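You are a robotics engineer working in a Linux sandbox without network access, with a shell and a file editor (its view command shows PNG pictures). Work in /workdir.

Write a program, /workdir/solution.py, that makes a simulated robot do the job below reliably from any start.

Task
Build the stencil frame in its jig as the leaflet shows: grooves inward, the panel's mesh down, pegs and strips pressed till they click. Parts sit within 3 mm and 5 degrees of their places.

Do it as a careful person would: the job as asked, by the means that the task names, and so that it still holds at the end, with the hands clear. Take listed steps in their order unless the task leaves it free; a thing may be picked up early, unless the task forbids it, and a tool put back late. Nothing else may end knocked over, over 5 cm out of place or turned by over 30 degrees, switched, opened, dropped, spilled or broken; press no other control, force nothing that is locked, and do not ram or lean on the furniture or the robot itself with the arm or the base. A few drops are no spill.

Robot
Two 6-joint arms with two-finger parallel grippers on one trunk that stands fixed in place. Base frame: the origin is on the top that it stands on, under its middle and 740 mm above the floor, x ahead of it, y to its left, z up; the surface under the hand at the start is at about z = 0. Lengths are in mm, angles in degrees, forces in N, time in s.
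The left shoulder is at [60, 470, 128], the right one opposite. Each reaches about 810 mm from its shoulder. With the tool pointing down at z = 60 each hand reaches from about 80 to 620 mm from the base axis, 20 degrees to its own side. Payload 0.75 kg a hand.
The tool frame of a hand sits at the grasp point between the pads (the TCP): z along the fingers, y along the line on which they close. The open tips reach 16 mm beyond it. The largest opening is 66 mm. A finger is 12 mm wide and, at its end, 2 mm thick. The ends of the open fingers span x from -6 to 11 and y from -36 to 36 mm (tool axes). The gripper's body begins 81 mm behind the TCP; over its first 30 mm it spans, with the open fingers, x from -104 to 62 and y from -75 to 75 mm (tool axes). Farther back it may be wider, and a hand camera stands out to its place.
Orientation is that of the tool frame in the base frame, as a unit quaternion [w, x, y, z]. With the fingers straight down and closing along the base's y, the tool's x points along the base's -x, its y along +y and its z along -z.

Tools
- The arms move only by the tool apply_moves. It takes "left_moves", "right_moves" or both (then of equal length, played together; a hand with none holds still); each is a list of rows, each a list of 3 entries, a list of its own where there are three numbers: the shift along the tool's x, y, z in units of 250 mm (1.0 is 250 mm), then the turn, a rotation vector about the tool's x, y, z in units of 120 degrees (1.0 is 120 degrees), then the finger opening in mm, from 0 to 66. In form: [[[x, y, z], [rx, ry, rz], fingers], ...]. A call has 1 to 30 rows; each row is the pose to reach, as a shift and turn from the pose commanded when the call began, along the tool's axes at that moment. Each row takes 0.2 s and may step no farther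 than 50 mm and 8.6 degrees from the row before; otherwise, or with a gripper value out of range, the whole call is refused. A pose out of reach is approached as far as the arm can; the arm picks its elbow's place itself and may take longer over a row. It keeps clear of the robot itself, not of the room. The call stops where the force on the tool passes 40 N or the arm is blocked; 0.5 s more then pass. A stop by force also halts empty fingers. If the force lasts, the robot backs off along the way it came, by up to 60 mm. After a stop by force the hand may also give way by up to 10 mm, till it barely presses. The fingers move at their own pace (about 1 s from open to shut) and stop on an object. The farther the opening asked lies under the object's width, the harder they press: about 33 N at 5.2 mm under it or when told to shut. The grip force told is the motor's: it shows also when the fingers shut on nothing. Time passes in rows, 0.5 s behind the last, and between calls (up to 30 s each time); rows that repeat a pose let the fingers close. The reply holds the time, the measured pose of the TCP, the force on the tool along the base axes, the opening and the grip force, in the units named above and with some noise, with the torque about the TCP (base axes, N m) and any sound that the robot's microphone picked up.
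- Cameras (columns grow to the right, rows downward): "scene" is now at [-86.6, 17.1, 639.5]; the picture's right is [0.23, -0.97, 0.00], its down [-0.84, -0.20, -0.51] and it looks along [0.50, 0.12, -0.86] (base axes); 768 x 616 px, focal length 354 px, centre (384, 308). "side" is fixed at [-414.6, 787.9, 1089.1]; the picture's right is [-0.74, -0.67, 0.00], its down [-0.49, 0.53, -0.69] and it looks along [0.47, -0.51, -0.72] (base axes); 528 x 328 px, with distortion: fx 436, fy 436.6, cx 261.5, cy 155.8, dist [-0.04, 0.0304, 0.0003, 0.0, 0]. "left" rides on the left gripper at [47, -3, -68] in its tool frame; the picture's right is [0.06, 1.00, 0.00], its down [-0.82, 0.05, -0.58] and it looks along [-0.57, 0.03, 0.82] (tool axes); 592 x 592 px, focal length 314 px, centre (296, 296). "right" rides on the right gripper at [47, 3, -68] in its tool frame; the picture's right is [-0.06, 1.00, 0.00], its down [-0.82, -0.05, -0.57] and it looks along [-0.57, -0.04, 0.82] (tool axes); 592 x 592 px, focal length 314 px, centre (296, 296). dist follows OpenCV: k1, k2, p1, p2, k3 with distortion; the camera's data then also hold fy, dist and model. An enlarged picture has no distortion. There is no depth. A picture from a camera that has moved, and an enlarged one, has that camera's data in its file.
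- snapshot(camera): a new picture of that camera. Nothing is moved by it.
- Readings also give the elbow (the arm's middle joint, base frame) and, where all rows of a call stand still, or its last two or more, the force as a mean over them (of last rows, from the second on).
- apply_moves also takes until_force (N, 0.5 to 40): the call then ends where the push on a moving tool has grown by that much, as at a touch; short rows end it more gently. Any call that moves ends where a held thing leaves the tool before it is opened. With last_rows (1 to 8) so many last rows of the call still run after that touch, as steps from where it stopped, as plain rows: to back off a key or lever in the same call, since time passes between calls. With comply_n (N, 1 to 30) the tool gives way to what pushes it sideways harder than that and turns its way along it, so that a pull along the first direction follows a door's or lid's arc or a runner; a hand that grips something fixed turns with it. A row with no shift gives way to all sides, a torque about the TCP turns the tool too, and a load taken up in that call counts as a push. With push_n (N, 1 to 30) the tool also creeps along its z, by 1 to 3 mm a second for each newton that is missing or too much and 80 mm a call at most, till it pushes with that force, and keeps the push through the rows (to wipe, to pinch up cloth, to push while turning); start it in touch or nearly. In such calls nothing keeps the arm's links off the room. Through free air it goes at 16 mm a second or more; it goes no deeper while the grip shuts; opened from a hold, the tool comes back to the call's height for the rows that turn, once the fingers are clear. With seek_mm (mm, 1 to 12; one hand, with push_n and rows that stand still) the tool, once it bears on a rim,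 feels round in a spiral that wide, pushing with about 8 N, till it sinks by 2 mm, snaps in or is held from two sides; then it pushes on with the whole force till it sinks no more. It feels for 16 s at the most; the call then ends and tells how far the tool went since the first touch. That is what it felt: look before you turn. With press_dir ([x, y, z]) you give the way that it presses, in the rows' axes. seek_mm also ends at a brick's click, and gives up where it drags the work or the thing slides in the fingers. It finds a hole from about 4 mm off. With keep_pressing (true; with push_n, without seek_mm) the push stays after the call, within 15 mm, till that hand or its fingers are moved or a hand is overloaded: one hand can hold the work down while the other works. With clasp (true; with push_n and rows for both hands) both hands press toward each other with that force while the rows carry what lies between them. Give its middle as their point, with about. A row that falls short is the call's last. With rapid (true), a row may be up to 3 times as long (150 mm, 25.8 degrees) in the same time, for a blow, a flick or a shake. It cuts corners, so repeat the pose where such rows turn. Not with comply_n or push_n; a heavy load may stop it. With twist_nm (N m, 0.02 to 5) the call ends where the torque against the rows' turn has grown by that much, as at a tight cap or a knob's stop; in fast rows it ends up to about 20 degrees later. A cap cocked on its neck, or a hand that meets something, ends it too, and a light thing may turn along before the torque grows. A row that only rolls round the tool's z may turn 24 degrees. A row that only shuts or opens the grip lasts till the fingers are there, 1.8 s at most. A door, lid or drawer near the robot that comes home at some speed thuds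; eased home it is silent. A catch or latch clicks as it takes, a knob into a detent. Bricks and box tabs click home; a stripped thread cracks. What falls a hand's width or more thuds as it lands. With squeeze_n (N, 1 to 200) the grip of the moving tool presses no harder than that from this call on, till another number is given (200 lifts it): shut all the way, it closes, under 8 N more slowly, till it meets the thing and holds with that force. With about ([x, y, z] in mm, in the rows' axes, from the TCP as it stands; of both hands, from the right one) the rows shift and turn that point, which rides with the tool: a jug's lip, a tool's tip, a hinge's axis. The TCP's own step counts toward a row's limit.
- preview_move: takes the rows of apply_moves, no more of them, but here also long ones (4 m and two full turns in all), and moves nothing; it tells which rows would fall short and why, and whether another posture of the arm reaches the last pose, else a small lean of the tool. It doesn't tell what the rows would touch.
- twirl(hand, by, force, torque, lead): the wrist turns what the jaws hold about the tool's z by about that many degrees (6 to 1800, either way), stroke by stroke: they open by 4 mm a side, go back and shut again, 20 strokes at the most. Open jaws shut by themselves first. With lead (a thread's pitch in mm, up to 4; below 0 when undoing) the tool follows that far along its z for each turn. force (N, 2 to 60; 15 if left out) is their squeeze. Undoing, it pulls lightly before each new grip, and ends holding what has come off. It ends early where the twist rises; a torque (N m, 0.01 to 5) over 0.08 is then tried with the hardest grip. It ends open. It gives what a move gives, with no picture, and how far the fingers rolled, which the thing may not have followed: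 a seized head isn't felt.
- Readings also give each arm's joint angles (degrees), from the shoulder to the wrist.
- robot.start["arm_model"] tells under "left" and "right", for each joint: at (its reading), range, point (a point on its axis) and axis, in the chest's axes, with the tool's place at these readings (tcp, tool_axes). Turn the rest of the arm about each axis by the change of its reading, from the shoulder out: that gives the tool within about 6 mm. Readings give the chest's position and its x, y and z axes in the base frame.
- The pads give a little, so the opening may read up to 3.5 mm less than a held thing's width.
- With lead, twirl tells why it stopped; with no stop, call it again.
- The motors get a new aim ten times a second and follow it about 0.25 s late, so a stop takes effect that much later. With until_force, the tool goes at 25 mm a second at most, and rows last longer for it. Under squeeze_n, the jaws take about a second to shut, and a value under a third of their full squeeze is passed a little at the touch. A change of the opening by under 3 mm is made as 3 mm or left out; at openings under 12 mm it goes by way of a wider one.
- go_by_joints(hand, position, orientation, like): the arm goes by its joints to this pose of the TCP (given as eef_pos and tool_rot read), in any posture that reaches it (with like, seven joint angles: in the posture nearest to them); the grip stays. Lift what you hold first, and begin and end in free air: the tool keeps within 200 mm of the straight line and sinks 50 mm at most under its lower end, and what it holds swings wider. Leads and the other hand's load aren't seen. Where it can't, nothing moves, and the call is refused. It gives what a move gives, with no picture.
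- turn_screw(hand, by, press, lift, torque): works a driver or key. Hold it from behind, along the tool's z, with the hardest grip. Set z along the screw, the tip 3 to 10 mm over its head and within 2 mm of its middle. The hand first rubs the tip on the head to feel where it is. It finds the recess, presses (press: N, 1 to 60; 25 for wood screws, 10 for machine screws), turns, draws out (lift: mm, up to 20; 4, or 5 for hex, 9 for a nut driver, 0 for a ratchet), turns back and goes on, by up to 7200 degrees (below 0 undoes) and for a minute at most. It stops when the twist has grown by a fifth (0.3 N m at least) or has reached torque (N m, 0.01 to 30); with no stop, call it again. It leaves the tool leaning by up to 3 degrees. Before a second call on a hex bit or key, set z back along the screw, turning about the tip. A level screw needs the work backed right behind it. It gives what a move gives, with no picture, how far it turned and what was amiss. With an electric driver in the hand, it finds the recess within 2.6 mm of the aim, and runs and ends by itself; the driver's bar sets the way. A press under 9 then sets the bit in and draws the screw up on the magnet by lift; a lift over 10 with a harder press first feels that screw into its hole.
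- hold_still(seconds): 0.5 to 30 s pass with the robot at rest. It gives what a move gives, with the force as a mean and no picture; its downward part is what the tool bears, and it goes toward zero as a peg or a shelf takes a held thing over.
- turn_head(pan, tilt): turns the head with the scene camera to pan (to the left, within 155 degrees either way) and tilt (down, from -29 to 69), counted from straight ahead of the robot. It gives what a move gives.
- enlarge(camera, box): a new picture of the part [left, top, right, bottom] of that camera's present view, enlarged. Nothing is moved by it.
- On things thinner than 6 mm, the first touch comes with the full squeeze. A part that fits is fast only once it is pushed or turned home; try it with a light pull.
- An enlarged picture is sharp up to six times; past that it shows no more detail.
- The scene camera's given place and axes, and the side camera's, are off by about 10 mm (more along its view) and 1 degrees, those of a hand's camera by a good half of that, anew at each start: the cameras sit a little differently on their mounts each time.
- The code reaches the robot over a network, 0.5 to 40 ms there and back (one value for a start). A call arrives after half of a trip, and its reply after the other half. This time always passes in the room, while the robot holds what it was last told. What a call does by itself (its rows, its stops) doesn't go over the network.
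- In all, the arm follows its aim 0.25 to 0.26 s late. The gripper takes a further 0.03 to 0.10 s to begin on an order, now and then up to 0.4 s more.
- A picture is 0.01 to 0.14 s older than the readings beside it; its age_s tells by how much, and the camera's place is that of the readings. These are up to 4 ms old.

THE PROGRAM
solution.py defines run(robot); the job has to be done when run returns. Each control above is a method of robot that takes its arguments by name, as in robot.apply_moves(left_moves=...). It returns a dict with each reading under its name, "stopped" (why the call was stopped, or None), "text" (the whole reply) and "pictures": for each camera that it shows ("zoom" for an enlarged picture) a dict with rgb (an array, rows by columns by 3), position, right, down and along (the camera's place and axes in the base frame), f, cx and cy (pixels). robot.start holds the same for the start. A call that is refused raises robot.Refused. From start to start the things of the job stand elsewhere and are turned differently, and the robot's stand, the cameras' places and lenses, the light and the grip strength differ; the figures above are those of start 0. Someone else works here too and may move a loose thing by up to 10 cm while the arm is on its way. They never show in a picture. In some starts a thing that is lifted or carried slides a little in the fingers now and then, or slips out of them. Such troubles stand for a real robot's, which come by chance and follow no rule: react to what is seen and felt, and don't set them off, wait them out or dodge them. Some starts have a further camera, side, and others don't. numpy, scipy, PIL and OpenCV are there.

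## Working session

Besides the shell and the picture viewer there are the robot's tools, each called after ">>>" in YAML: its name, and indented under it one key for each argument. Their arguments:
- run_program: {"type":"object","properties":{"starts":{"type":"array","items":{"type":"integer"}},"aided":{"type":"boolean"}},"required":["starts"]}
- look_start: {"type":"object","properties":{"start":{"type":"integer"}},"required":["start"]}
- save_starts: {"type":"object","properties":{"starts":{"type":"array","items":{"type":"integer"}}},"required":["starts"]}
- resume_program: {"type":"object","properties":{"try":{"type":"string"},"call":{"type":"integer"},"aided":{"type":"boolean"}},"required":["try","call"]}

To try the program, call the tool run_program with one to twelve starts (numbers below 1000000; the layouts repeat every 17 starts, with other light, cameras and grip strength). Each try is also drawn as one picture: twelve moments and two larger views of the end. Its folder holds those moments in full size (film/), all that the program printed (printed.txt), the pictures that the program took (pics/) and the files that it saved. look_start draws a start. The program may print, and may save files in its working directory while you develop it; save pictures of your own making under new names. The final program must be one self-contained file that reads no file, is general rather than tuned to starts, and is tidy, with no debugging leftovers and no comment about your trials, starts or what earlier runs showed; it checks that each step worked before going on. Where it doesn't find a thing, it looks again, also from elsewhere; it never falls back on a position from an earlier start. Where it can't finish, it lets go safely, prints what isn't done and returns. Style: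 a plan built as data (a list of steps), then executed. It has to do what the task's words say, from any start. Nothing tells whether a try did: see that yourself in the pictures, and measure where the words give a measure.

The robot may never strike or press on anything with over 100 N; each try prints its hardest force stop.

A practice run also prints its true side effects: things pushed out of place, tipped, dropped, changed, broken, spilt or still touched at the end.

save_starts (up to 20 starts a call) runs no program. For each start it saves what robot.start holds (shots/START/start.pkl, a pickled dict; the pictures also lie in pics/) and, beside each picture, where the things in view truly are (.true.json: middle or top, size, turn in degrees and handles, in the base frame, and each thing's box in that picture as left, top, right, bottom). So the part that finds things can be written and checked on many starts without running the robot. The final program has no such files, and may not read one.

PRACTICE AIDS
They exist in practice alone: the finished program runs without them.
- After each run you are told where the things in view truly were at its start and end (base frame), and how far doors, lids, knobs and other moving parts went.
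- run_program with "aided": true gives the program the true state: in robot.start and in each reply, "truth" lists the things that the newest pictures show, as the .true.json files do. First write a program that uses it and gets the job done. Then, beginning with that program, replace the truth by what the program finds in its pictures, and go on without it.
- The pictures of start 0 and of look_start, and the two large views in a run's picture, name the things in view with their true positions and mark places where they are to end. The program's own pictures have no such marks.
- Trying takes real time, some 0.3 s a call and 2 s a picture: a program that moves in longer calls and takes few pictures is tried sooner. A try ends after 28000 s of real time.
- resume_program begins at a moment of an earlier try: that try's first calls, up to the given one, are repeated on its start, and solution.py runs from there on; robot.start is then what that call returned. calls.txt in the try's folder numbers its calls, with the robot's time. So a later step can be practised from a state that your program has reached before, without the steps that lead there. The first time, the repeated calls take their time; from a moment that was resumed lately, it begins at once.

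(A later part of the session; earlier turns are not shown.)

```bash
cd /workdir; cat > /tmp/a.py <<'E'
import json,pickle,glob
import numpy as np
from PIL import Image
for s in range(17):
    th={}
    for c in ['scene','left','right','side']:
        try: d=json.load(open(f'shots/{s}/pics/000_{c}.true.json'))
        except: continue
        for t in d['things']:
            th[(t['name'],tuple(t['centre']))]=t
    st=pickle.load(open(f'shots/{s}/start.pkl','rb'))
    print('=====',s, st['left_eef_pos'],st['right_eef_pos'],st['head pan, tilt'],st['pictures']['scene']['position'],st['pictures']['scene']['f'],st['pictures']['left']['f'],st['pictures']['left']['rgb'].shape, st['chest position'],st['arm_model']['left']['point'][1])
    for k in sorted(th):
        t=th[k]; print('  ',t['name'],t['centre'],t['size'],t['yaw'],t['tilt'],t['foot_top_z'], {a:b for a,b in t.items() if a not in('name','centre','size','yaw','tilt','foot_top_z','box')} or '')
E
python3 /tmp/a.py
```

```text
===== 0 [329.6, 130.8, 247.3] [311.7, -169.5, 288.5] [13.1, 59.2] [-86.6  17.1 639.5] 354.2 313.5 (592, 592, 3) [-0.1, 0.0, 128.1] [60.0, 470.0, 0.0]
   corner peg [142.0, -178.0, 9.0] [18.0, 18.0, 30.0] -147.0 92 [-3.0, 21.0] 
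   corner peg [153.0, -102.0, 9.0] [18.0, 18.0, 30.0] 139.0 92 [0.0, 19.0] 
   corner peg [243.0, -349.0, 18.0] [18.0, 18.0, 30.0] 122.0 92 [7.0, 29.0] 
   corner peg [295.0, -289.0, 25.0] [18.0, 18.0, 30.0] -106.0 0 [10.0, 40.0] 
   frame jig [370.0, 80.0, 21.0] [292.0, 232.0, 23.0] -90.0 0 [9.0, 32.0] 
   locking strip [166.0, -326.0, 9.0] [68.0, 23.0, 17.0] 2.0 0 [0.0, 17.0] 
   locking strip [295.0, -155.0, 21.0] [68.0, 23.0, 17.0] -90.0 0 [12.0, 29.0] 
   locking strip [342.0, -155.0, 21.0] [68.0, 23.0, 17.0] -90.0 0 [12.0, 29.0] 
   locking strip [348.0, -357.0, 18.0] [68.0, 23.0, 17.0] 144.0 0 [9.0, 26.0] 
   locking strip [389.0, -275.0, 21.0] [68.0, 23.0, 17.0] -90.0 0 [12.0, 29.0] 
   locking strip [593.0, -218.0, 9.0] [68.0, 23.0, 17.0] -170.0 0 [0.0, 17.0] 
   long frame bar [233.0, 467.0, 19.0] [260.0, 34.0, 20.0] 97.0 0 [9.0, 29.0] 
   long frame bar [299.0, 380.0, 19.0] [260.0, 34.0, 20.0] -90.0 0 [9.0, 29.0] 
   short frame bar [448.0, -215.0, 19.0] [200.0, 34.0, 20.0] -90.0 0 [9.0, 29.0] 
   short frame bar [510.0, -215.0, 19.0] [200.0, 34.0, 20.0] -90.0 0 [9.0, 29.0] 
   stencil panel [501.0, 436.0, 19.0] [199.0, 139.0, 20.0] -39.0 0 [9.0, 29.0] 
===== 1 [348.1, 68.4, 221.9] [404.9, -355.7, 224.0] [9.0, 61.2] [-88.4  11.3 636.9] 326.2 313.5 (592, 592, 3) [-0.1, 0.1, 128.1] [60.0, 470.0, 0.0]
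   corner peg [166.0, -363.0, 9.0] [18.0, 18.0, 30.0] -22.0 92 [0.0, 19.0] 
   corner peg [192.0, -283.0, 9.0] [18.0, 18.0, 30.0] 162.0 92 [-2.0, 20.0] 
   corner peg [269.0, -129.0, 18.0] [18.0, 18.0, 30.0] -43.0 92 [7.0, 29.0] 
   corner peg [363.0, -300.0, 18.0] [18.0, 18.0, 30.0] -23.0 92 [7.0, 29.0] 
   frame jig [370.0, 80.0, 21.0] [292.0, 232.0, 23.0] -90.0 0 [9.0, 32.0] 
   locking strip [134.0, -151.0, 9.0] [68.0, 23.0, 17.0] -11.0 0 [0.0, 17.0] 
   locking strip [168.0, -251.0, 9.0] [68.0, 23.0, 17.0] -89.0 0 [0.0, 17.0] 
   locking strip [295.0, -275.0, 21.0] [68.0, 23.0, 17.0] -90.0 0 [12.0, 29.0] 
   locking strip [305.0, -390.0, 8.0] [68.0, 23.0, 17.0] 124.0 40 [-6.0, 22.0] 
   locking strip [365.0, -125.0, 18.0] [68.0, 23.0, 17.0] -86.0 0 [9.0, 26.0] 
   locking strip [392.0, -370.0, 15.0] [68.0, 23.0, 17.0] 46.0 49 [-5.0, 34.0] 
   long frame bar [239.0, 458.0, 19.0] [260.0, 34.0, 20.0] -85.0 0 [9.0, 29.0] 
   long frame bar [299.0, 380.0, 19.0] [260.0, 34.0, 20.0] -90.0 0 [9.0, 29.0] 
   short frame bar [448.0, -215.0, 19.0] [200.0, 34.0, 20.0] -90.0 0 [9.0, 29.0] 
   short frame bar [581.0, -224.0, 15.0] [200.0, 34.0, 20.0] 22.0 5 [-3.0, 33.0] 
   stencil panel [518.0, 430.0, 19.0] [199.0, 139.0, 20.0] 80.0 0 [9.0, 29.0] 
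===== 2 [290.0, 21.3, 244.1] [348.3, -286.8, 249.0] [3.1, 58.2] [-83.5   4.1 640.9] 321.4 313.5 (592, 592, 3) [0.0, 0.1, 128.0] [60.0, 470.0, 0.0]
   corner peg [205.0, -340.0, 18.0] [18.0, 18.0, 30.0] 59.0 92 [9.0, 28.0] 
   corner peg [210.0, -134.0, 18.0] [18.0, 18.0, 30.0] -85.0 92 [9.0, 28.0] 
   corner peg [262.0, -234.0, 18.0] [18.0, 18.0, 30.0] -77.0 92 [9.0, 28.0] 
   corner peg [393.0, -101.0, 18.0] [18.0, 18.0, 30.0] -49.0 92 [9.0, 28.0] 
   frame jig [370.0, 80.0, 21.0] [292.0, 232.0, 23.0] -90.0 0 [9.0, 32.0] 
   locking strip [159.0, -167.0, 9.0] [68.0, 23.0, 17.0] -62.0 0 [0.0, 17.0] 
   locking strip [170.0, -252.0, 9.0] [68.0, 23.0, 17.0] 130.0 0 [0.0, 17.0] 
   locking strip [293.0, -391.0, 9.0] [68.0, 23.0, 17.0] 7.0 180 [0.0, 17.0] 
   locking strip [342.0, -155.0, 21.0] [68.0, 23.0, 17.0] -90.0 0 [12.0, 29.0] 
   locking strip [366.0, -228.0, 17.0] [68.0, 23.0, 17.0] 7.0 40 [3.0, 31.0] 
   locking strip [432.0, -396.0, 9.0] [68.0, 23.0, 17.0] 12.0 180 [0.0, 17.0] 
   long frame bar [235.0, 380.0, 19.0] [260.0, 34.0, 20.0] -90.0 0 [9.0, 29.0] 
   long frame bar [299.0, 380.0, 19.0] [260.0, 34.0, 20.0] -90.0 0 [9.0, 29.0] 
   short frame bar [448.0, -215.0, 19.0] [200.0, 34.0, 20.0] -90.0 0 [9.0, 29.0] 
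   short frame bar [598.0, -252.0, 10.0] [200.0, 34.0, 20.0] -123.0 0 [0.0, 20.0] 
   stencil panel [440.0, 380.0, 19.0] [199.0, 139.0, 20.0] -90.0 0 [9.0, 29.0] 
===== 3 [290.1, 12.6, 221.7] [365.3, -355.1, 305.5] [-1.5, 63.4] [-90.6  -1.8 634.3] 389.5 313.5 (592, 592, 3) [-0.0, -0.0, 128.1] [60.0, 470.0, 0.0]
   corner peg [201.0, -110.0, 12.0] [18.0, 18.0, 30.0] -167.0 106 [-1.0, 25.0] 
   corner peg [236.0, -427.0, 15.0] [18.0, 18.0, 30.0] -13.0 180 [0.0, 30.0] 
   corner peg [271.0, -450.0, 9.0] [18.0, 18.0, 30.0] -92.0 92 [0.0, 19.0] 
   corner peg [469.0, -398.0, 18.0] [18.0, 18.0, 30.0] 150.0 92 [9.0, 28.0] 
   frame jig [370.0, 30.0, 21.0] [292.0, 232.0, 23.0] -90.0 0 [9.0, 32.0] 
   locking strip [158.0, -358.0, 9.0] [68.0, 23.0, 17.0] 9.0 0 [0.0, 17.0] 
   locking strip [158.0, -235.0, 9.0] [68.0, 23.0, 17.0] 25.0 0 [0.0, 17.0] 
   locking strip [295.0, -205.0, 21.0] [68.0, 23.0, 17.0] -90.0 0 [12.0, 29.0] 
   locking strip [340.0, -442.0, 8.0] [68.0, 23.0, 17.0] 133.0 40 [-6.0, 22.0] 
   locking strip [342.0, -325.0, 21.0] [68.0, 23.0, 17.0] -90.0 0 [12.0, 29.0] 
   locking strip [576.0, -248.0, 9.0] [68.0, 23.0, 17.0] 91.0 0 [0.0, 17.0] 
   long frame bar [136.0, 291.0, 16.0] [260.0, 34.0, 20.0] -160.0 3 [0.0, 32.0] 
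   long frame bar [299.0, 330.0, 19.0] [260.0, 34.0, 20.0] -90.0 0 [9.0, 29.0] 
   short frame bar [448.0, -265.0, 19.0] [200.0, 34.0, 20.0] -90.0 0 [9.0, 29.0] 
   short frame bar [510.0, -265.0, 19.0] [200.0, 34.0, 20.0] -90.0 0 [9.0, 29.0] 
   stencil panel [476.0, 333.0, 19.0] [199.0, 139.0, 20.0] -3.0 0 [9.0, 29.0] 
===== 4 [290.1, 0.8, 221.2] [390.8, -406.3, 268.3] [3.1, 58.9] [-84.3   4.1 640. ] 359.7 313.5 (592, 592, 3) [-0.0, -0.1, 127.9] [60.0, 470.0, 0.0]
   corner peg [159.0, -152.0, 9.0] [18.0, 18.0, 30.0] -86.0 92 [0.0, 19.0] 
   corner peg [164.0, -325.0, 15.0] [18.0, 18.0, 30.0] -129.0 180 [0.0, 30.0] 
   corner peg [195.0, -228.0, 15.0] [18.0, 18.0, 30.0] 71.0 180 [0.0, 30.0] 
   corner peg [235.0, -428.0, 9.0] [18.0, 18.0, 30.0] -11.0 92 [-2.0, 20.0] 
   frame jig [370.0, 30.0, 21.0] [292.0, 232.0, 23.0] -90.0 0 [9.0, 32.0] 
   locking strip [182.0, -398.0, 9.0] [68.0, 23.0, 17.0] 124.0 0 [0.0, 17.0] 
   locking strip [295.0, -205.0, 21.0] [68.0, 23.0, 17.0] -90.0 0 [12.0, 29.0] 
   locking strip [313.0, -385.0, 17.0] [68.0, 23.0, 17.0] -95.0 40 [3.0, 31.0] 
   locking strip [313.0, -297.0, 21.0] [68.0, 23.0, 17.0] -56.0 0 [12.0, 29.0] 
   locking strip [389.0, -205.0, 21.0] [68.0, 23.0, 17.0] -90.0 0 [12.0, 29.0] 
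   locking strip [523.0, -355.0, 18.0] [68.0, 23.0, 17.0] -28.0 0 [9.0, 26.0] 
   long frame bar [230.0, 356.0, 19.0] [260.0, 34.0, 20.0] -91.0 0 [9.0, 29.0] 
   long frame bar [299.0, 330.0, 19.0] [260.0, 34.0, 20.0] -90.0 0 [9.0, 29.0] 
   short frame bar [448.0, -265.0, 19.0] [200.0, 34.0, 20.0] -90.0 0 [9.0, 29.0] 
   short frame bar [585.0, -229.0, 15.0] [200.0, 34.0, 20.0] 12.0 4 [-3.0, 33.0] 
   stencil panel [495.0, 328.0, 19.0] [199.0, 139.0, 20.0] 178.0 0 [9.0, 29.0] 
===== 5 [368.4, 199.1, 222.7] [328.0, -133.4, 221.9] [18.2, 55.5] [-83.8  25.  644.6] 383.9 313.5 (592, 592, 3) [-0.1, -0.0, 128.0] [60.0, 470.0, 0.0]
   corner peg [160.0, -237.0, 8.0] [18.0, 18.0, 30.0] 64.0 73 [-7.0, 22.0] 
   corner peg [164.0, 13.0, 9.0] [18.0, 18.0, 30.0] 167.0 92 [0.0, 19.0] 
   corner peg [382.0, -235.0, 18.0] [18.0, 18.0, 30.0] -40.0 92 [9.0, 28.0] 
   corner peg [395.0, -115.0, 18.0] [18.0, 18.0, 30.0] 83.0 92 [9.0, 28.0] 
   frame jig [370.0, 180.0, 21.0] [292.0, 232.0, 23.0] -90.0 0 [9.0, 32.0] 
   locking strip [168.0, -102.0, 9.0] [68.0, 23.0, 17.0] -31.0 0 [0.0, 17.0] 
   locking strip [281.0, -249.0, 18.0] [68.0, 23.0, 17.0] -133.0 0 [9.0, 26.0] 
   locking strip [295.0, -55.0, 21.0] [68.0, 23.0, 17.0] -90.0 0 [12.0, 29.0] 
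   locking strip [342.0, -175.0, 21.0] [68.0, 23.0, 17.0] -90.0 0 [12.0, 29.0] 
   locking strip [342.0, -55.0, 21.0] [68.0, 23.0, 17.0] -90.0 0 [12.0, 29.0] 
   locking strip [389.0, -55.0, 21.0] [68.0, 23.0, 17.0] -90.0 0 [12.0, 29.0] 
   long frame bar [213.0, 467.0, 19.0] [260.0, 34.0, 20.0] -88.0 0 [9.0, 29.0] 
   long frame bar [299.0, 480.0, 19.0] [260.0, 34.0, 20.0] -90.0 0 [9.0, 29.0] 
   short frame bar [448.0, -115.0, 19.0] [200.0, 34.0, 20.0] -90.0 0 [9.0, 29.0] 
   short frame bar [561.0, -187.0, 10.0] [200.0, 34.0, 20.0] -90.0 0 [0.0, 20.0] 
   stencil panel [492.0, 511.0, 19.0] [199.0, 139.0, 20.0] 161.0 0 [9.0, 29.0] 
===== 6 [395.3, 470.5, 203.7] [304.9, -333.1, 307.6] [-11.6, 55.8] [-81.9 -16.  644.2] 396.8 313.5 (592, 592, 3) [-0.0, -0.1, 128.1] [60.0, 470.0, 0.0]
   corner peg [144.0, -265.0, 8.0] [18.0, 18.0, 30.0] -25.0 73 [-7.0, 22.0] 
   corner peg [194.0, -494.0, 15.0] [18.0, 18.0, 30.0] -67.0 180 [0.0, 30.0] 
   corner peg [210.0, -424.0, 18.0] [18.0, 18.0, 30.0] 169.0 92 [7.0, 29.0] 
   corner peg [326.0, -306.0, 18.0] [18.0, 18.0, 30.0] -51.0 90 [9.0, 27.0] 
   frame jig [370.0, -120.0, 21.0] [292.0, 232.0, 23.0] -90.0 0 [9.0, 32.0] 
   locking strip [138.0, -350.0, 9.0] [68.0, 23.0, 17.0] -33.0 0 [0.0, 17.0] 
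   locking strip [200.0, -588.0, 9.0] [68.0, 23.0, 17.0] -1.0 0 [0.0, 17.0] 
   locking strip [275.0, -495.0, 17.0] [68.0, 23.0, 17.0] -78.0 40 [3.0, 31.0] 
   locking strip [275.0, -376.0, 17.0] [68.0, 23.0, 17.0] -97.0 40 [3.0, 31.0] 
   locking strip [327.0, -529.0, 17.0] [68.0, 23.0, 17.0] 93.0 40 [3.0, 31.0] 
   locking strip [389.0, -355.0, 21.0] [68.0, 23.0, 17.0] -90.0 0 [12.0, 29.0] 
   long frame bar [102.0, 177.0, 10.0] [260.0, 34.0, 20.0] -99.0 0 [0.0, 20.0] 
   long frame bar [299.0, 245.0, 19.0] [260.0, 34.0, 20.0] 102.0 0 [9.0, 29.0] 
   short frame bar [448.0, -415.0, 19.0] [200.0, 34.0, 20.0] -90.0 0 [9.0, 29.0] 
   short frame bar [581.0, -426.0, 15.0] [200.0, 34.0, 20.0] 140.0 5 [-2.0, 33.0] 
   stencil panel [503.0, 212.0, 19.0] [199.0, 139.0, 20.0] -90.0 0 [9.0, 29.0] 
===== 7 [289.7, 24.5, 222.2] [316.5, -274.1, 303.0] [7.6, 57.8] [-83.6  10.2 641.4] 339.4 313.5 (592, 592, 3) [0.1, 0.1, 127.9] [60.0, 470.0, 0.0]
   corner peg [138.0, -144.0, 9.0] [18.0, 18.0, 30.0] -116.0 92 [0.0, 19.0] 
   corner peg [261.0, -351.0, 18.0] [18.0, 18.0, 30.0] -144.0 93 [7.0, 29.0] 
   corner peg [274.0, -293.0, 18.0] [18.0, 18.0, 30.0] -40.0 92 [7.0, 29.0] 
   corner peg [406.0, -364.0, 12.0] [18.0, 18.0, 30.0] -89.0 105 [-1.0, 25.0] 
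   frame jig [370.0, 80.0, 21.0] [292.0, 232.0, 23.0] -90.0 0 [9.0, 32.0] 
   locking strip [170.0, -260.0, 8.0] [68.0, 23.0, 17.0] -142.0 40 [-6.0, 22.0] 
   locking strip [184.0, -386.0, 9.0] [68.0, 23.0, 17.0] -37.0 0 [0.0, 17.0] 
   locking strip [295.0, -155.0, 21.0] [68.0, 23.0, 17.0] -90.0 0 [12.0, 29.0] 
   locking strip [325.0, -381.0, 14.0] [68.0, 23.0, 17.0] 64.0 11 [-2.0, 29.0] 
   locking strip [342.0, -275.0, 21.0] [68.0, 23.0, 17.0] -90.0 0 [12.0, 29.0] 
   locking strip [389.0, -155.0, 21.0] [68.0, 23.0, 17.0] -90.0 0 [12.0, 29.0] 
   long frame bar [199.0, 389.0, 18.0] [260.0, 34.0, 20.0] -98.0 13 [0.0, 36.0] 
   long frame bar [299.0, 380.0, 19.0] [260.0, 34.0, 20.0] -90.0 0 [9.0, 29.0] 
   short frame bar [448.0, -215.0, 19.0] [200.0, 34.0, 20.0] -90.0 0 [9.0, 29.0] 
   short frame bar [583.0, -227.0, 15.0] [200.0, 34.0, 20.0] 137.0 5 [-2.0, 32.0] 
   stencil panel [457.0, 473.0, 19.0] [199.0, 139.0, 20.0] -165.0 0 [9.0, 29.0] 
===== 8 [352.0, 43.0, 221.7] [389.7, -359.6, 258.2] [8.5, 52.3] [-76.9  12.4 649.1] 298.7 313.5 (592, 592, 3) [0.0, -0.1, 128.1] [60.0, 470.0, 0.0]
   corner peg [135.0, -126.0, 9.0] [18.0, 18.0, 30.0] -47.0 92 [0.0, 19.0] 
   corner peg [150.0, -346.0, 8.0] [18.0, 18.0, 30.0] 145.0 73 [-7.0, 22.0] 
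   corner peg [243.0, -394.0, 9.0] [18.0, 18.0, 30.0] -33.0 92 [-2.0, 20.0] 
   corner peg [258.0, -278.0, 18.0] [18.0, 18.0, 30.0] -148.0 92 [7.0, 29.0] 
   frame jig [370.0, 80.0, 21.0] [292.0, 232.0, 23.0] -90.0 0 [9.0, 32.0] 
   locking strip [182.0, -203.0, 8.0] [68.0, 23.0, 17.0] 95.0 40 [-6.0, 22.0] 
   locking strip [184.0, -312.0, 12.0] [68.0, 23.0, 17.0] -93.0 90 [0.0, 23.0] 
   locking strip [295.0, -353.0, 18.0] [68.0, 23.0, 17.0] 71.0 0 [9.0, 26.0] 
   locking strip [295.0, -155.0, 21.0] [68.0, 23.0, 17.0] -90.0 0 [12.0, 29.0] 
   locking strip [389.0, -275.0, 21.0] [68.0, 23.0, 17.0] -90.0 0 [12.0, 29.0] 
   locking strip [396.0, -376.0, 14.0] [68.0, 23.0, 17.0] 116.0 45 [-6.0, 33.0] 
   long frame bar [210.0, 359.0, 19.0] [260.0, 34.0, 20.0] -87.0 0 [9.0, 29.0] 
   long frame bar [299.0, 380.0, 19.0] [260.0, 34.0, 20.0] -90.0 0 [9.0, 29.0] 
   short frame bar [471.0, -205.0, 19.0] [200.0, 34.0, 20.0] 81.0 0 [9.0, 29.0] 
   short frame bar [554.0, -295.0, 16.0] [200.0, 34.0, 20.0] 79.0 11 [-1.0, 32.0] 
   stencil panel [450.0, 463.0, 19.0] [199.0, 139.0, 20.0] 131.0 0 [9.0, 29.0] 
===== 9 [270.6, 105.1, 281.1] [348.9, -230.6, 246.8] [5.1, 62.8] [-90.1   6.3 634.9] 340.4 313.5 (592, 592, 3) [-0.0, -0.0, 128.1] [60.0, 470.0, 0.0]
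   corner peg [226.0, -79.0, 18.0] [18.0, 18.0, 30.0] -80.0 92 [7.0, 29.0] 
   corner peg [229.0, -328.0, 18.0] [18.0, 18.0, 30.0] -82.0 92 [7.0, 29.0] 
   corner peg [328.0, -352.0, 18.0] [18.0, 18.0, 30.0] 44.0 92 [7.0, 29.0] 
   corner peg [396.0, -94.0, 18.0] [18.0, 18.0, 30.0] -117.0 92 [7.0, 29.0] 
   frame jig [370.0, 80.0, 21.0] [292.0, 232.0, 23.0] -90.0 0 [9.0, 32.0] 
   locking strip [142.0, -242.0, 9.0] [68.0, 23.0, 17.0] -138.0 0 [0.0, 17.0] 
   locking strip [148.0, -350.0, 9.0] [68.0, 23.0, 17.0] 153.0 0 [0.0, 17.0] 
   locking strip [157.0, -145.0, 9.0] [68.0, 23.0, 17.0] 72.0 0 [0.0, 17.0] 
   locking strip [252.0, -389.0, 8.0] [68.0, 23.0, 17.0] -146.0 40 [-6.0, 22.0] 
   locking strip [307.0, -201.0, 17.0] [68.0, 23.0, 17.0] 7.0 40 [3.0, 31.0] 
   locking strip [399.0, -209.0, 20.0] [68.0, 23.0, 17.0] -98.0 9 [9.0, 31.0] 
   long frame bar [235.0, 380.0, 19.0] [260.0, 34.0, 20.0] -90.0 0 [9.0, 29.0] 
   long frame bar [299.0, 380.0, 19.0] [260.0, 34.0, 20.0] -90.0 0 [9.0, 29.0] 
   short frame bar [448.0, -215.0, 19.0] [200.0, 34.0, 20.0] -90.0 0 [9.0, 29.0] 
   short frame bar [554.0, -246.0, 15.0] [200.0, 34.0, 20.0] 98.0 12 [-1.0, 32.0] 
   stencil panel [445.0, 440.0, 19.0] [199.0, 139.0, 20.0] 97.0 0 [9.0, 29.0] 
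===== 10 [289.3, 20.9, 221.9] [342.4, -240.2, 263.6] [9.0, 62.1] [-89.6  11.1 635.9] 318.7 313.5 (592, 592, 3) [-0.0, -0.1, 128.0] [60.0, 470.0, 0.0]
   corner peg [183.0, -72.0, 8.0] [18.0, 18.0, 30.0] -153.0 73 [-8.0, 24.0] 
   corner peg [246.0, -376.0, 8.0] [18.0, 18.0, 30.0] 126.0 73 [-7.0, 22.0] 
   corner peg [275.0, -235.0, 18.0] [18.0, 18.0, 30.0] 128.0 92 [7.0, 29.0] 
   corner peg [309.0, -324.0, 18.0] [18.0, 18.0, 30.0] -96.0 92 [8.0, 28.0] 
   frame jig [370.0, 80.0, 21.0] [292.0, 232.0, 23.0] -90.0 0 [9.0, 32.0] 
   locking strip [154.0, -213.0, 9.0] [68.0, 23.0, 17.0] 134.0 0 [0.0, 17.0] 
   locking strip [174.0, -120.0, 9.0] [68.0, 23.0, 17.0] -159.0 1 [0.0, 18.0] 
   locking strip [180.0, -355.0, 9.0] [68.0, 23.0, 17.0] -43.0 0 [0.0, 17.0] 
   locking strip [342.0, -155.0, 21.0] [68.0, 23.0, 17.0] -90.0 0 [12.0, 29.0] 
   locking strip [389.0, -155.0, 21.0] [68.0, 23.0, 17.0] -90.0 0 [12.0, 29.0] 
   locking strip [499.0, -320.0, 18.0] [68.0, 23.0, 17.0] 76.0 0 [9.0, 26.0] 
   long frame bar [235.0, 380.0, 19.0] [260.0, 34.0, 20.0] -90.0 0 [9.0, 29.0] 
   long frame bar [299.0, 380.0, 19.0] [260.0, 34.0, 20.0] -90.0 0 [9.0, 29.0] 
   short frame bar [448.0, -215.0, 19.0] [200.0, 34.0, 20.0] -90.0 0 [9.0, 29.0] 
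   short frame bar [609.0, -256.0, 10.0] [200.0, 34.0, 20.0] -78.0 0 [0.0, 20.0] 
   stencil panel [457.0, 463.0, 19.0] [199.0, 139.0, 20.0] 96.0 0 [9.0, 29.0] 
===== 11 [289.9, 17.3, 221.6] [282.9, -213.7, 318.6] [5.5, 59.7] [-85.8   7.1 638.9] 322.6 313.5 (592, 592, 3) [0.1, -0.1, 128.0] [60.0, 470.0, 0.0]
   corner peg [175.0, -105.0, 9.0] [18.0, 18.0, 30.0] -3.0 92 [-3.0, 21.0] 
   corner peg [178.0, -282.0, 9.0] [18.0, 18.0, 30.0] 173.0 92 [-2.0, 20.0] 
   corner peg [190.0, -340.0, 9.0] [18.0, 18.0, 30.0] 105.0 92 [0.0, 19.0] 
   corner peg [226.0, -381.0, 8.0] [18.0, 18.0, 30.0] -46.0 73 [-7.0, 22.0] 
   frame jig [370.0, 80.0, 21.0] [292.0, 232.0, 23.0] -90.0 0 [9.0, 32.0] 
   locking strip [149.0, -114.0, 9.0] [68.0, 23.0, 17.0] -58.0 0 [0.0, 17.0] 
   locking strip [289.0, -389.0, 9.0] [68.0, 23.0, 17.0] 146.0 0 [0.0, 17.0] 
   locking strip [315.0, -103.0, 17.0] [68.0, 23.0, 17.0] 8.0 40 [3.0, 31.0] 
   locking strip [341.0, -216.0, 18.0] [68.0, 23.0, 17.0] -180.0 0 [9.0, 26.0] 
   locking strip [396.0, -347.0, 18.0] [68.0, 23.0, 17.0] 89.0 0 [9.0, 26.0] 
   locking strip [580.0, -182.0, 9.0] [68.0, 23.0, 17.0] 126.0 0 [0.0, 17.0] 
   long frame bar [222.0, 404.0, 19.0] [260.0, 34.0, 20.0] -90.0 0 [9.0, 29.0] 
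   long frame bar [299.0, 380.0, 19.0] [260.0, 34.0, 20.0] -90.0 0 [9.0, 29.0] 
   short frame bar [448.0, -215.0, 19.0] [200.0, 34.0, 20.0] -90.0 0 [9.0, 29.0] 
   short frame bar [510.0, -215.0, 19.0] [200.0, 34.0, 20.0] -90.0 0 [9.0, 29.0] 
   stencil panel [490.0, 461.0, 19.0] [199.0, 139.0, 20.0] 152.0 0 [9.0, 29.0] 
===== 12 [346.7, 74.1, 222.4] [339.6, -244.5, 223.7] [9.3, 59.3] [-85.8  12.1 639.4] 389.0 313.5 (592, 592, 3) [-0.1, 0.2, 128.0] [60.0, 470.0, 0.0]
   corner peg [170.0, -348.0, 8.0] [18.0, 18.0, 30.0] -9.0 73 [-7.0, 22.0] 
   corner peg [184.0, -104.0, 15.0] [18.0, 18.0, 30.0] -175.0 180 [0.0, 30.0] 
   corner peg [346.0, -215.0, 18.0] [18.0, 18.0, 30.0] -6.0 92 [9.0, 28.0] 
   corner peg [554.0, -225.0, 9.0] [18.0, 18.0, 30.0] 110.0 92 [0.0, 19.0] 
   frame jig [370.0, 80.0, 21.0] [292.0, 232.0, 23.0] -90.0 0 [9.0, 32.0] 
   locking strip [165.0, -250.0, 9.0] [68.0, 23.0, 17.0] -165.0 0 [0.0, 17.0] 
   locking strip [223.0, -390.0, 8.0] [68.0, 23.0, 17.0] -47.0 40 [-6.0, 22.0] 
   locking strip [295.0, -155.0, 21.0] [68.0, 23.0, 17.0] -90.0 0 [12.0, 29.0] 
   locking strip [313.0, -380.0, 8.0] [68.0, 23.0, 17.0] 12.0 40 [-6.0, 22.0] 
   locking strip [365.0, -118.0, 18.0] [68.0, 23.0, 17.0] 91.0 0 [9.0, 26.0] 
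   locking strip [578.0, -172.0, 9.0] [68.0, 23.0, 17.0] -177.0 0 [0.0, 17.0] 
   long frame bar [229.0, 452.0, 19.0] [260.0, 34.0, 20.0] 100.0 0 [9.0, 29.0] 
   long frame bar [299.0, 380.0, 19.0] [260.0, 34.0, 20.0] -90.0 0 [9.0, 29.0] 
   short frame bar [448.0, -215.0, 19.0] [200.0, 34.0, 20.0] -90.0 0 [9.0, 29.0] 
   short frame bar [510.0, -215.0, 19.0] [200.0, 34.0, 20.0] -90.0 0 [9.0, 29.0] 
   stencil panel [409.0, 460.0, 19.0] [199.0, 139.0, 20.0] -89.0 0 [9.0, 29.0] 
===== 13 [323.5, 145.5, 222.6] [341.8, -94.1, 222.7] [15.9, 65.1] [-95.6  18.3 632.3] 297.4 313.5 (592, 592, 3) [0.0, -0.0, 128.0] [60.0, 470.0, 0.0]
   corner peg [150.0, -11.0, 9.0] [18.0, 18.0, 30.0] 45.0 92 [0.0, 19.0] 
   corner peg [188.0, -97.0, 9.0] [18.0, 18.0, 30.0] -176.0 92 [-2.0, 20.0] 
   corner peg [394.0, -282.0, 8.0] [18.0, 18.0, 30.0] -125.0 73 [-7.0, 22.0] 
   corner peg [570.0, -133.0, 15.0] [18.0, 18.0, 30.0] -20.0 180 [0.0, 30.0] 
   frame jig [370.0, 180.0, 21.0] [292.0, 232.0, 23.0] -90.0 0 [9.0, 32.0] 
   locking strip [138.0, -156.0, 9.0] [68.0, 23.0, 17.0] 44.0 0 [0.0, 17.0] 
   locking strip [157.0, -250.0, 9.0] [68.0, 23.0, 17.0] -177.0 0 [0.0, 17.0] 
   locking strip [194.0, -174.0, 8.0] [68.0, 23.0, 17.0] 96.0 40 [-6.0, 22.0] 
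   locking strip [295.0, -55.0, 21.0] [68.0, 23.0, 17.0] -90.0 0 [12.0, 29.0] 
   locking strip [321.0, -286.0, 8.0] [68.0, 23.0, 17.0] 151.0 40 [-6.0, 22.0] 
   locking strip [389.0, -175.0, 21.0] [68.0, 23.0, 17.0] -90.0 0 [12.0, 29.0] 
   long frame bar [235.0, 480.0, 19.0] [260.0, 34.0, 20.0] -90.0 0 [9.0, 29.0] 
   long frame bar [299.0, 480.0, 19.0] [260.0, 34.0, 20.0] -90.0 0 [9.0, 29.0] 
   short frame bar [448.0, -115.0, 19.0] [200.0, 34.0, 20.0] -90.0 0 [9.0, 29.0] 
   short frame bar [510.0, -115.0, 19.0] [200.0, 34.0, 20.0] -90.0 0 [9.0, 29.0] 
   stencil panel [539.0, 493.0, 19.0] [199.0, 139.0, 20.0] 168.0 5 [0.0, 37.0] 
===== 14 [396.0, 469.6, 276.7] [246.6, -378.2, 280.2] [-1.4, 54.2] [-78.3  -2.  646.4] 335.7 313.5 (592, 592, 3) [-0.1, 0.2, 128.0] [60.0, 470.0, 0.0]
   corner peg [169.0, -246.0, 9.0] [18.0, 18.0, 30.0] -115.0 92 [0.0, 19.0] 
   corner peg [192.0, -437.0, 15.0] [18.0, 18.0, 30.0] -33.0 180 [0.0, 30.0] 
   corner peg [277.0, -431.0, 18.0] [18.0, 18.0, 30.0] 119.0 92 [9.0, 28.0] 
   corner peg [388.0, -463.0, 12.0] [18.0, 18.0, 30.0] -179.0 106 [-4.0, 28.0] 
   locking strip [142.0, -337.0, 9.0] [68.0, 23.0, 17.0] 71.0 0 [0.0, 17.0] 
   locking strip [255.0, -491.0, 9.0] [68.0, 23.0, 17.0] 109.0 1 [0.0, 18.0] 
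   locking strip [264.0, -231.0, 18.0] [68.0, 23.0, 17.0] -83.0 0 [9.0, 26.0] 
   locking strip [288.0, -323.0, 17.0] [68.0, 23.0, 17.0] -148.0 40 [3.0, 31.0] 
   locking strip [389.0, -375.0, 21.0] [68.0, 23.0, 17.0] -90.0 0 [12.0, 29.0] 
   locking strip [389.0, -255.0, 21.0] [68.0, 23.0, 17.0] -90.0 0 [12.0, 29.0] 
   long frame bar [117.0, 273.0, 10.0] [260.0, 34.0, 20.0] 73.0 0 [0.0, 20.0] 
   long frame bar [299.0, 280.0, 19.0] [260.0, 34.0, 20.0] -90.0 0 [9.0, 29.0] 
   short frame bar [455.0, -294.0, 19.0] [200.0, 34.0, 20.0] -93.0 0 [9.0, 29.0] 
   short frame bar [577.0, -346.0, 15.0] [200.0, 34.0, 20.0] 52.0 5 [-2.0, 32.0] 
   stencil panel [460.0, 367.0, 19.0] [199.0, 139.0, 20.0] 111.0 0 [9.0, 29.0] 
===== 15 [290.7, -3.4, 220.9] [367.8, -469.3, 323.3] [-10.4, 52.4] [-77.5 -15.2 649. ] 313.8 313.5 (592, 592, 3) [-0.1, -0.1, 128.1] [60.0, 470.0, 0.0]
   corner peg [142.0, -291.0, 9.0] [18.0, 18.0, 30.0] 134.0 92 [0.0, 19.0] 
   corner peg [267.0, -523.0, 18.0] [18.0, 18.0, 30.0] -178.0 92 [9.0, 28.0] 
   corner peg [374.0, -415.0, 18.0] [18.0, 18.0, 30.0] -86.0 92 [9.0, 28.0] 
   corner peg [551.0, -399.0, 9.0] [18.0, 18.0, 30.0] 4.0 92 [-2.0, 20.0] 
   frame jig [370.0, -120.0, 21.0] [292.0, 232.0, 23.0] -90.0 0 [9.0, 32.0] 
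   locking strip [249.0, -595.0, 8.0] [68.0, 23.0, 17.0] -78.0 40 [-6.0, 22.0] 
   locking strip [295.0, -355.0, 21.0] [68.0, 23.0, 17.0] -90.0 0 [12.0, 29.0] 
   locking strip [369.0, -475.0, 17.0] [68.0, 23.0, 17.0] 87.0 40 [3.0, 31.0] 
   locking strip [373.0, -558.0, 18.0] [68.0, 23.0, 17.0] -155.0 0 [9.0, 26.0] 
   locking strip [376.0, -320.0, 20.0] [68.0, 23.0, 17.0] 62.0 6 [9.0, 32.0] 
   locking strip [576.0, -459.0, 9.0] [68.0, 23.0, 17.0] -2.0 0 [0.0, 17.0] 
   long frame bar [174.0, 241.0, 16.0] [260.0, 34.0, 20.0] -71.0 6 [0.0, 32.0] 
   long frame bar [299.0, 180.0, 19.0] [260.0, 34.0, 20.0] -90.0 0 [9.0, 29.0] 
   short frame bar [448.0, -415.0, 19.0] [200.0, 34.0, 20.0] -90.0 0 [9.0, 29.0] 
   short frame bar [510.0, -415.0, 19.0] [200.0, 34.0, 20.0] -90.0 0 [9.0, 29.0] 
   stencil panel [487.0, 229.0, 19.0] [199.0, 139.0, 20.0] 47.0 0 [9.0, 29.0] 
===== 16 [395.2, 469.5, 204.0] [329.6, -435.0, 326.7] [-10.1, 64.6] [-93.4 -11.9 632.7] 294.6 313.5 (592, 592, 3) [-0.1, -0.1, 128.1] [60.0, 470.0, 0.0]
   corner peg [187.0, -338.0, 9.0] [18.0, 18.0, 30.0] -84.0 92 [-3.0, 22.0] 
   corner peg [211.0, -296.0, 18.0] [18.0, 18.0, 30.0] -13.0 92 [7.0, 29.0] 
   corner peg [277.0, -454.0, 18.0] [18.0, 18.0, 30.0] 175.0 92 [7.0, 29.0] 
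   corner peg [368.0, -472.0, 18.0] [18.0, 18.0, 30.0] 175.0 92 [7.0, 29.0] 
   frame parts board [370.0, -120.0, 12.0] [880.0, 330.0, 23.0] -90.0 0 [0.0, 23.0] 
   locking strip [295.0, -355.0, 21.0] [68.0, 23.0, 17.0] -90.0 0 [12.0, 29.0] 
   locking strip [307.0, -591.0, 8.0] [68.0, 23.0, 17.0] 36.0 40 [-6.0, 22.0] 
   locking strip [308.0, -520.0, 17.0] [68.0, 23.0, 17.0] -3.0 40 [3.0, 31.0] 
   locking strip [357.0, -413.0, 21.0] [68.0, 23.0, 17.0] -151.0 0 [12.0, 29.0] 
   locking strip [426.0, -558.0, 18.0] [68.0, 23.0, 17.0] 152.0 0 [9.0, 26.0] 
   locking strip [594.0, -398.0, 9.0] [68.0, 23.0, 17.0] 81.0 0 [0.0, 17.0] 
   long frame bar [141.0, 209.0, 16.0] [260.0, 34.0, 20.0] -24.0 3 [0.0, 32.0] 
   long frame bar [299.0, 180.0, 19.0] [260.0, 34.0, 20.0] -90.0 0 [9.0, 29.0] 
   short frame bar [448.0, -415.0, 19.0] [200.0, 34.0, 20.0] -90.0 0 [9.0, 29.0] 
   short frame bar [516.0, -462.0, 19.0] [200.0, 34.0, 20.0] -86.0 0 [9.0, 29.0] 
   stencil panel [468.0, 251.0, 19.0] [199.0, 139.0, 20.0] 30.0 0 [9.0, 29.0] 
```

```bash
cd /workdir; python3 -c "
from PIL import Image
ims=[Image.open(f'shots/{s}/pics/000_scene.png') for s in (1,2,3,6)]
print([i.size for i in ims])
W=Image.new('RGB',(1536,1232))
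for k,i in enumerate(ims): W.paste(i,((k%2)*768,(k//2)*616))
W.save('pics/m.png')
"
```

```text
[(768, 616), (768, 616), (768, 616), (768, 616)]
```

View /workdir/pics/m.png

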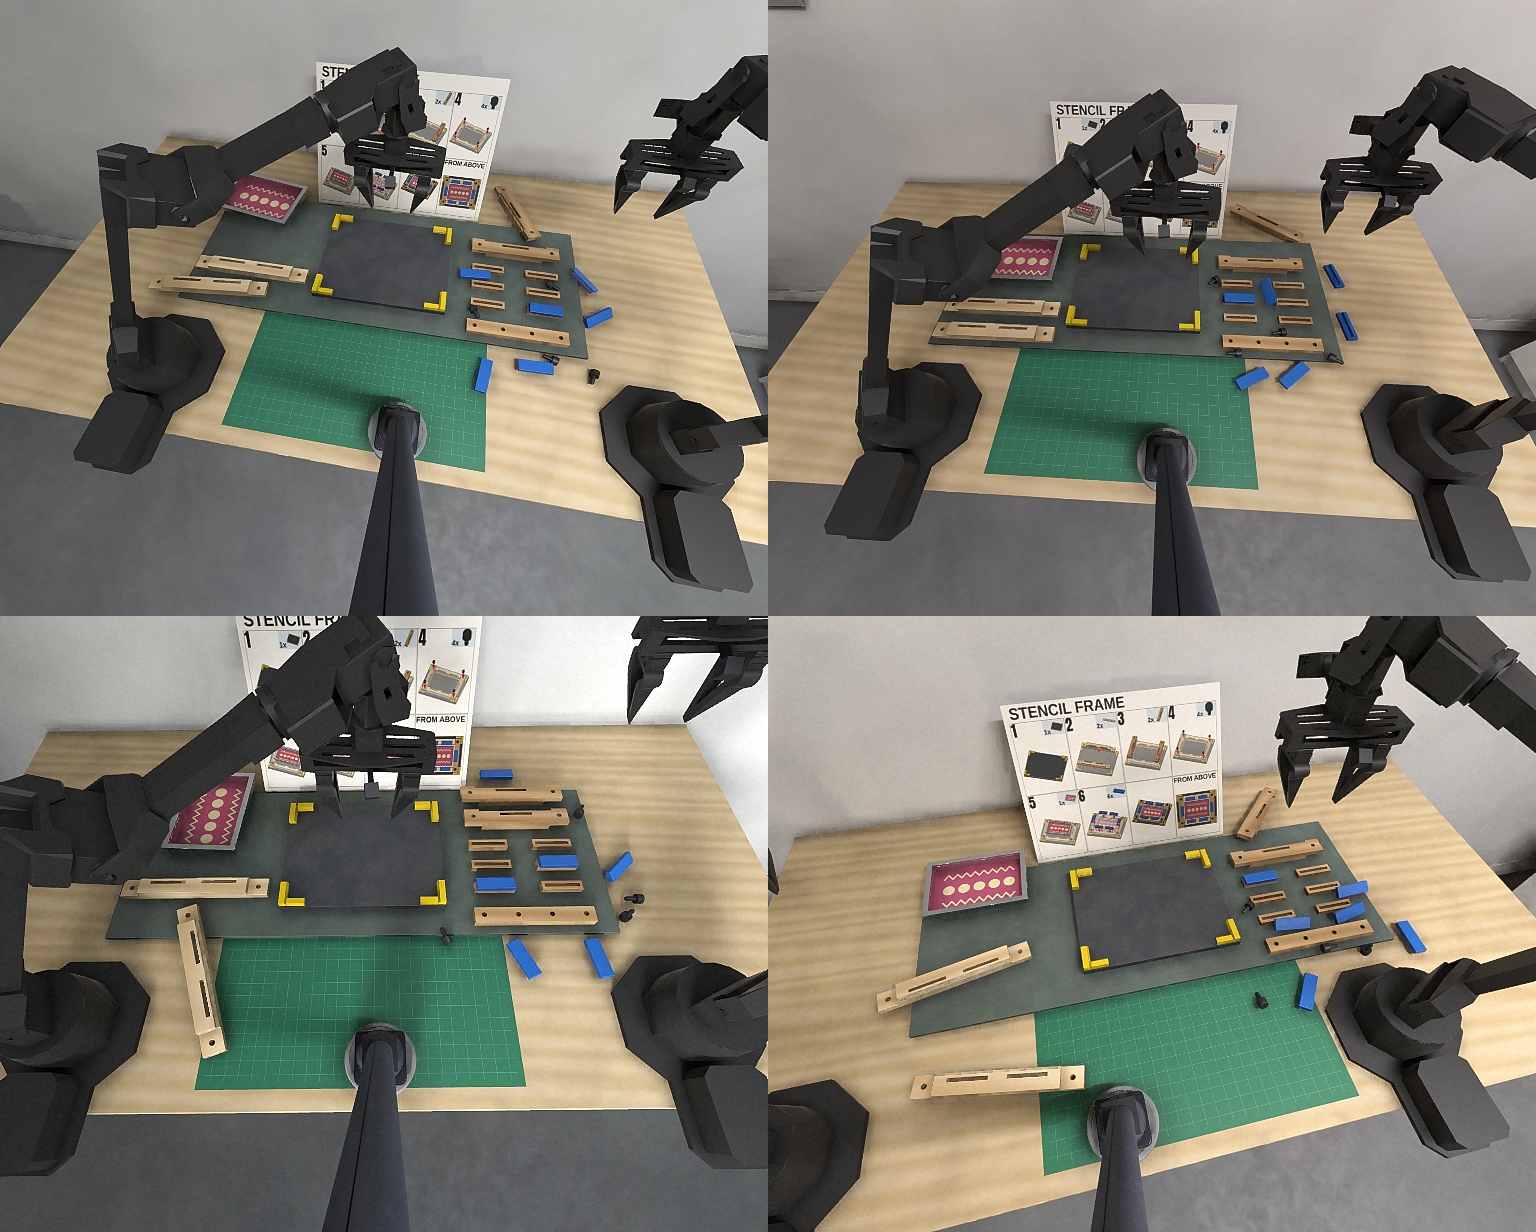

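```bash
cd /workdir; cat > solution.py <<'E'
def run(robot):
    for box in ([230,60,460,250],[240,90,350,180],[340,70,460,170],[260,160,360,250],[350,150,460,240],[150,230,270,310],[100,310,270,410],[140,430,320,500],[290,220,480,370],[450,160,560,260],[460,240,610,350],[470,300,670,410]):
        r=robot.enlarge(camera='scene',box=box)
        p=r['pictures']['zoom']
        print(box,{a:(b if a!='rgb' else b.shape) for a,b in p.items()}, r.get('clock'))
    print(r.keys())
    print(r.get('truth'))
    print([a for a in dir(robot) if not a.startswith('_')])
E
```

```text
(no output)
```

>>> run_program:
  starts: [6]
  aided: true

```text
start 6: the program ran to its end; ended at 1 s after 12 calls; force stops 0; side effects: none; picture: runs/002_start6/film.png
truly, at the start (base frame, mm): long frame bar middle [102.0, 177.0, 10.0], turned -99.0 degrees; short frame bar middle [448.0, -415.0, 19.0], turned -90.0 degrees; long frame bar middle [299.0, 245.0, 19.0], turned 102.0 degrees; short frame bar middle [581.0, -426.0, 15.0], turned 140.0 degrees; stencil panel middle [503.0, 212.0, 19.0], turned -90.0 degrees; corner peg middle [144.0, -265.0, 8.0], turned -25.0 degrees; corner peg middle [210.0, -424.0, 18.0], turned 169.0 degrees; corner peg middle [326.0, -306.0, 18.0], turned -51.0 degrees; corner peg middle [194.0, -494.0, 15.0], turned -67.0 degrees; locking strip middle [138.0, -350.0, 9.0], turned -33.0 degrees; locking strip middle [200.0, -588.0, 9.0], turned -1.0 degrees; locking strip middle [275.0, -495.0, 17.0], turned -78.0 degrees; locking strip middle [275.0, -376.0, 17.0], turned -97.0 degrees; locking strip middle [389.0, -355.0, 21.0], turned -90.0 degrees; locking strip middle [327.0, -529.0, 17.0], turned 93.0 degrees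; frame jig middle [370.0, -120.0, 21.0], turned -90.0 degrees
truly, at the end (base frame, mm): long frame bar middle [102.0, 177.0, 10.0], turned -99.0 degrees; short frame bar middle [448.0, -415.0, 19.0], turned -90.0 degrees; long frame bar middle [299.0, 245.0, 19.0], turned 102.0 degrees; short frame bar middle [581.0, -426.0, 15.0], turned 140.0 degrees; stencil panel middle [503.0, 212.0, 19.0], turned -90.0 degrees; corner peg middle [144.0, -265.0, 8.0], turned -25.0 degrees; corner peg middle [210.0, -424.0, 18.0], turned 169.0 degrees; corner peg middle [326.0, -306.0, 18.0], turned -51.0 degrees; corner peg middle [194.0, -494.0, 15.0], turned -67.0 degrees; locking strip middle [138.0, -350.0, 9.0], turned -33.0 degrees; locking strip middle [200.0, -588.0, 9.0], turned -1.0 degrees; locking strip middle [275.0, -495.0, 17.0], turned -78.0 degrees; locking strip middle [275.0, -376.0, 17.0], turned -97.0 degrees; locking strip middle [389.0, -355.0, 21.0], turned -90.0 degrees; locking strip middle [327.0, -529.0, 17.0], turned 93.0 degrees; frame jig middle [370.0, -120.0, 21.0], turned -90.0 degrees
5624]), 'along': array([ 0.5509, -0.1131, -0.8268]), 'f': 1523.6, 'cx': -330.2, 'cy': 127.5, 'age_s': 0.024, 'rgb': (616, 768, 3)} None
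dict_keys(['stopped', 'text', '3.84 times; it has an f, cx and cy of its own', 'truth', 'pictures'])
[{'name': 'long frame bar', 'centre': [102.0, 177.0, 10.0], 'size': [260.0, 34.0, 20.0], 'yaw': -99.0, 'tilt': 0, 'foot_top_z': [0.0, 20.0]}, {'name': 'short frame bar', 'centre': [448.0, -415.0, 19.0], 'size': [200.0, 34.0, 20.0], 'yaw': -90.0, 'tilt': 0, 'foot_top_z': [9.0, 29.0]}, {'name': 'long frame bar', 'centre': [299.0, 245.0, 19.0], 'size': [260.0, 34.0, 20.0], 'yaw': 102.0, 'tilt': 0, 'foot_top_z': [9.0, 29.0]}, {'name': 'short frame bar', 'centre': [581.0, -426.0, 15.0], 'size': [200.0, 34.0, 20.0], 'yaw': 140.0, 'tilt': 5, 'foot_top_z': [-2.0, 33.0]}, {'name': 'stencil panel', 'centre': [503.0, 212.0, 19.0], 'size': [199.0, 139.0, 20.0], 'yaw': -90.0, 'tilt': 0, 'foot_top_z': [9.0, 29.0]}, {'name': 'corner peg', 'centre': [144.0, -265.0, 8.0], 'size': [18.0, 18.0, 30.0], 'yaw': -25.0, 'tilt': 73, 'foot_top_z': [-7.0, 22.0]}, {'name': 'corner peg', 'centre': [210.0, -424.0, 18.0], 'size': [18.0, 18.0, 30.0], 'yaw': 169.0, 'tilt': 92, 'foot_top_z': [7.0, 29.0]}, {'name': 'corner peg', 'centre': [326.0, -306.0, 18.0], 'size': [18.0, 18.0, 30.0], 'yaw': -51.0, 'tilt': 90, 'foot_top_z': [9.0, 27.0]}, {'name': 'corner peg', 'centre': [194.0, -494.0, 15.0], 'size': [18.0, 18.0, 30.0], 'yaw': -67.0, 'tilt': 180, 'foot_top_z': [0.0, 30.0]}, {'name': 'locking strip', 'centre': [138.0, -350.0, 9.0], 'size': [68.0, 23.0, 17.0], 'yaw': -33.0, 'tilt': 0, 'foot_top_z': [0.0, 17.0]}, {'name': 'locking strip', 'centre': [200.0, -588.0, 9.0], 'size': [68.0, 23.0, 17.0], 'yaw': -1.0, 'tilt': 0, 'foot_top_z': [0.0, 17.0]}, {'name': 'locking strip', 'centre': [275.0, -495.0, 17.0], 'size': [68.0, 23.0, 17.0], 'yaw': -78.0, 'tilt': 40, 'foot_top_z': [3.0, 31.0]}, {'name': 'locking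 strip', 'centre': [275.0, -376.0, 17.0], 'size': [68.0, 23.0, 17.0], 'yaw': -97.0, 'tilt': 40, 'foot_top_z': [3.0, 31.0]}, {'name': 'locking strip', 'centre': [389.0, -355.0, 21.0], 'size': [68.0, 23.0, 17.0], 'yaw': -90.0, 'tilt': 0, 'foot_top_z': [12.0, 29.0]}, {'name': 'locking strip', 'centre': [327.0, -529.0, 17.0], 'size': [68.0, 23.0, 17.0], 'yaw': 93.0, 'tilt': 40, 'foot_top_z': [3.0, 31.0]}, {'name': 'frame jig', 'centre': [370.0, -120.0, 21.0], 'size': [292.0, 232.0, 23.0], 'yaw': -90.0, 'tilt': 0, 'foot_top_z': [9.0, 32.0]}]
['Refused', 'start']
```

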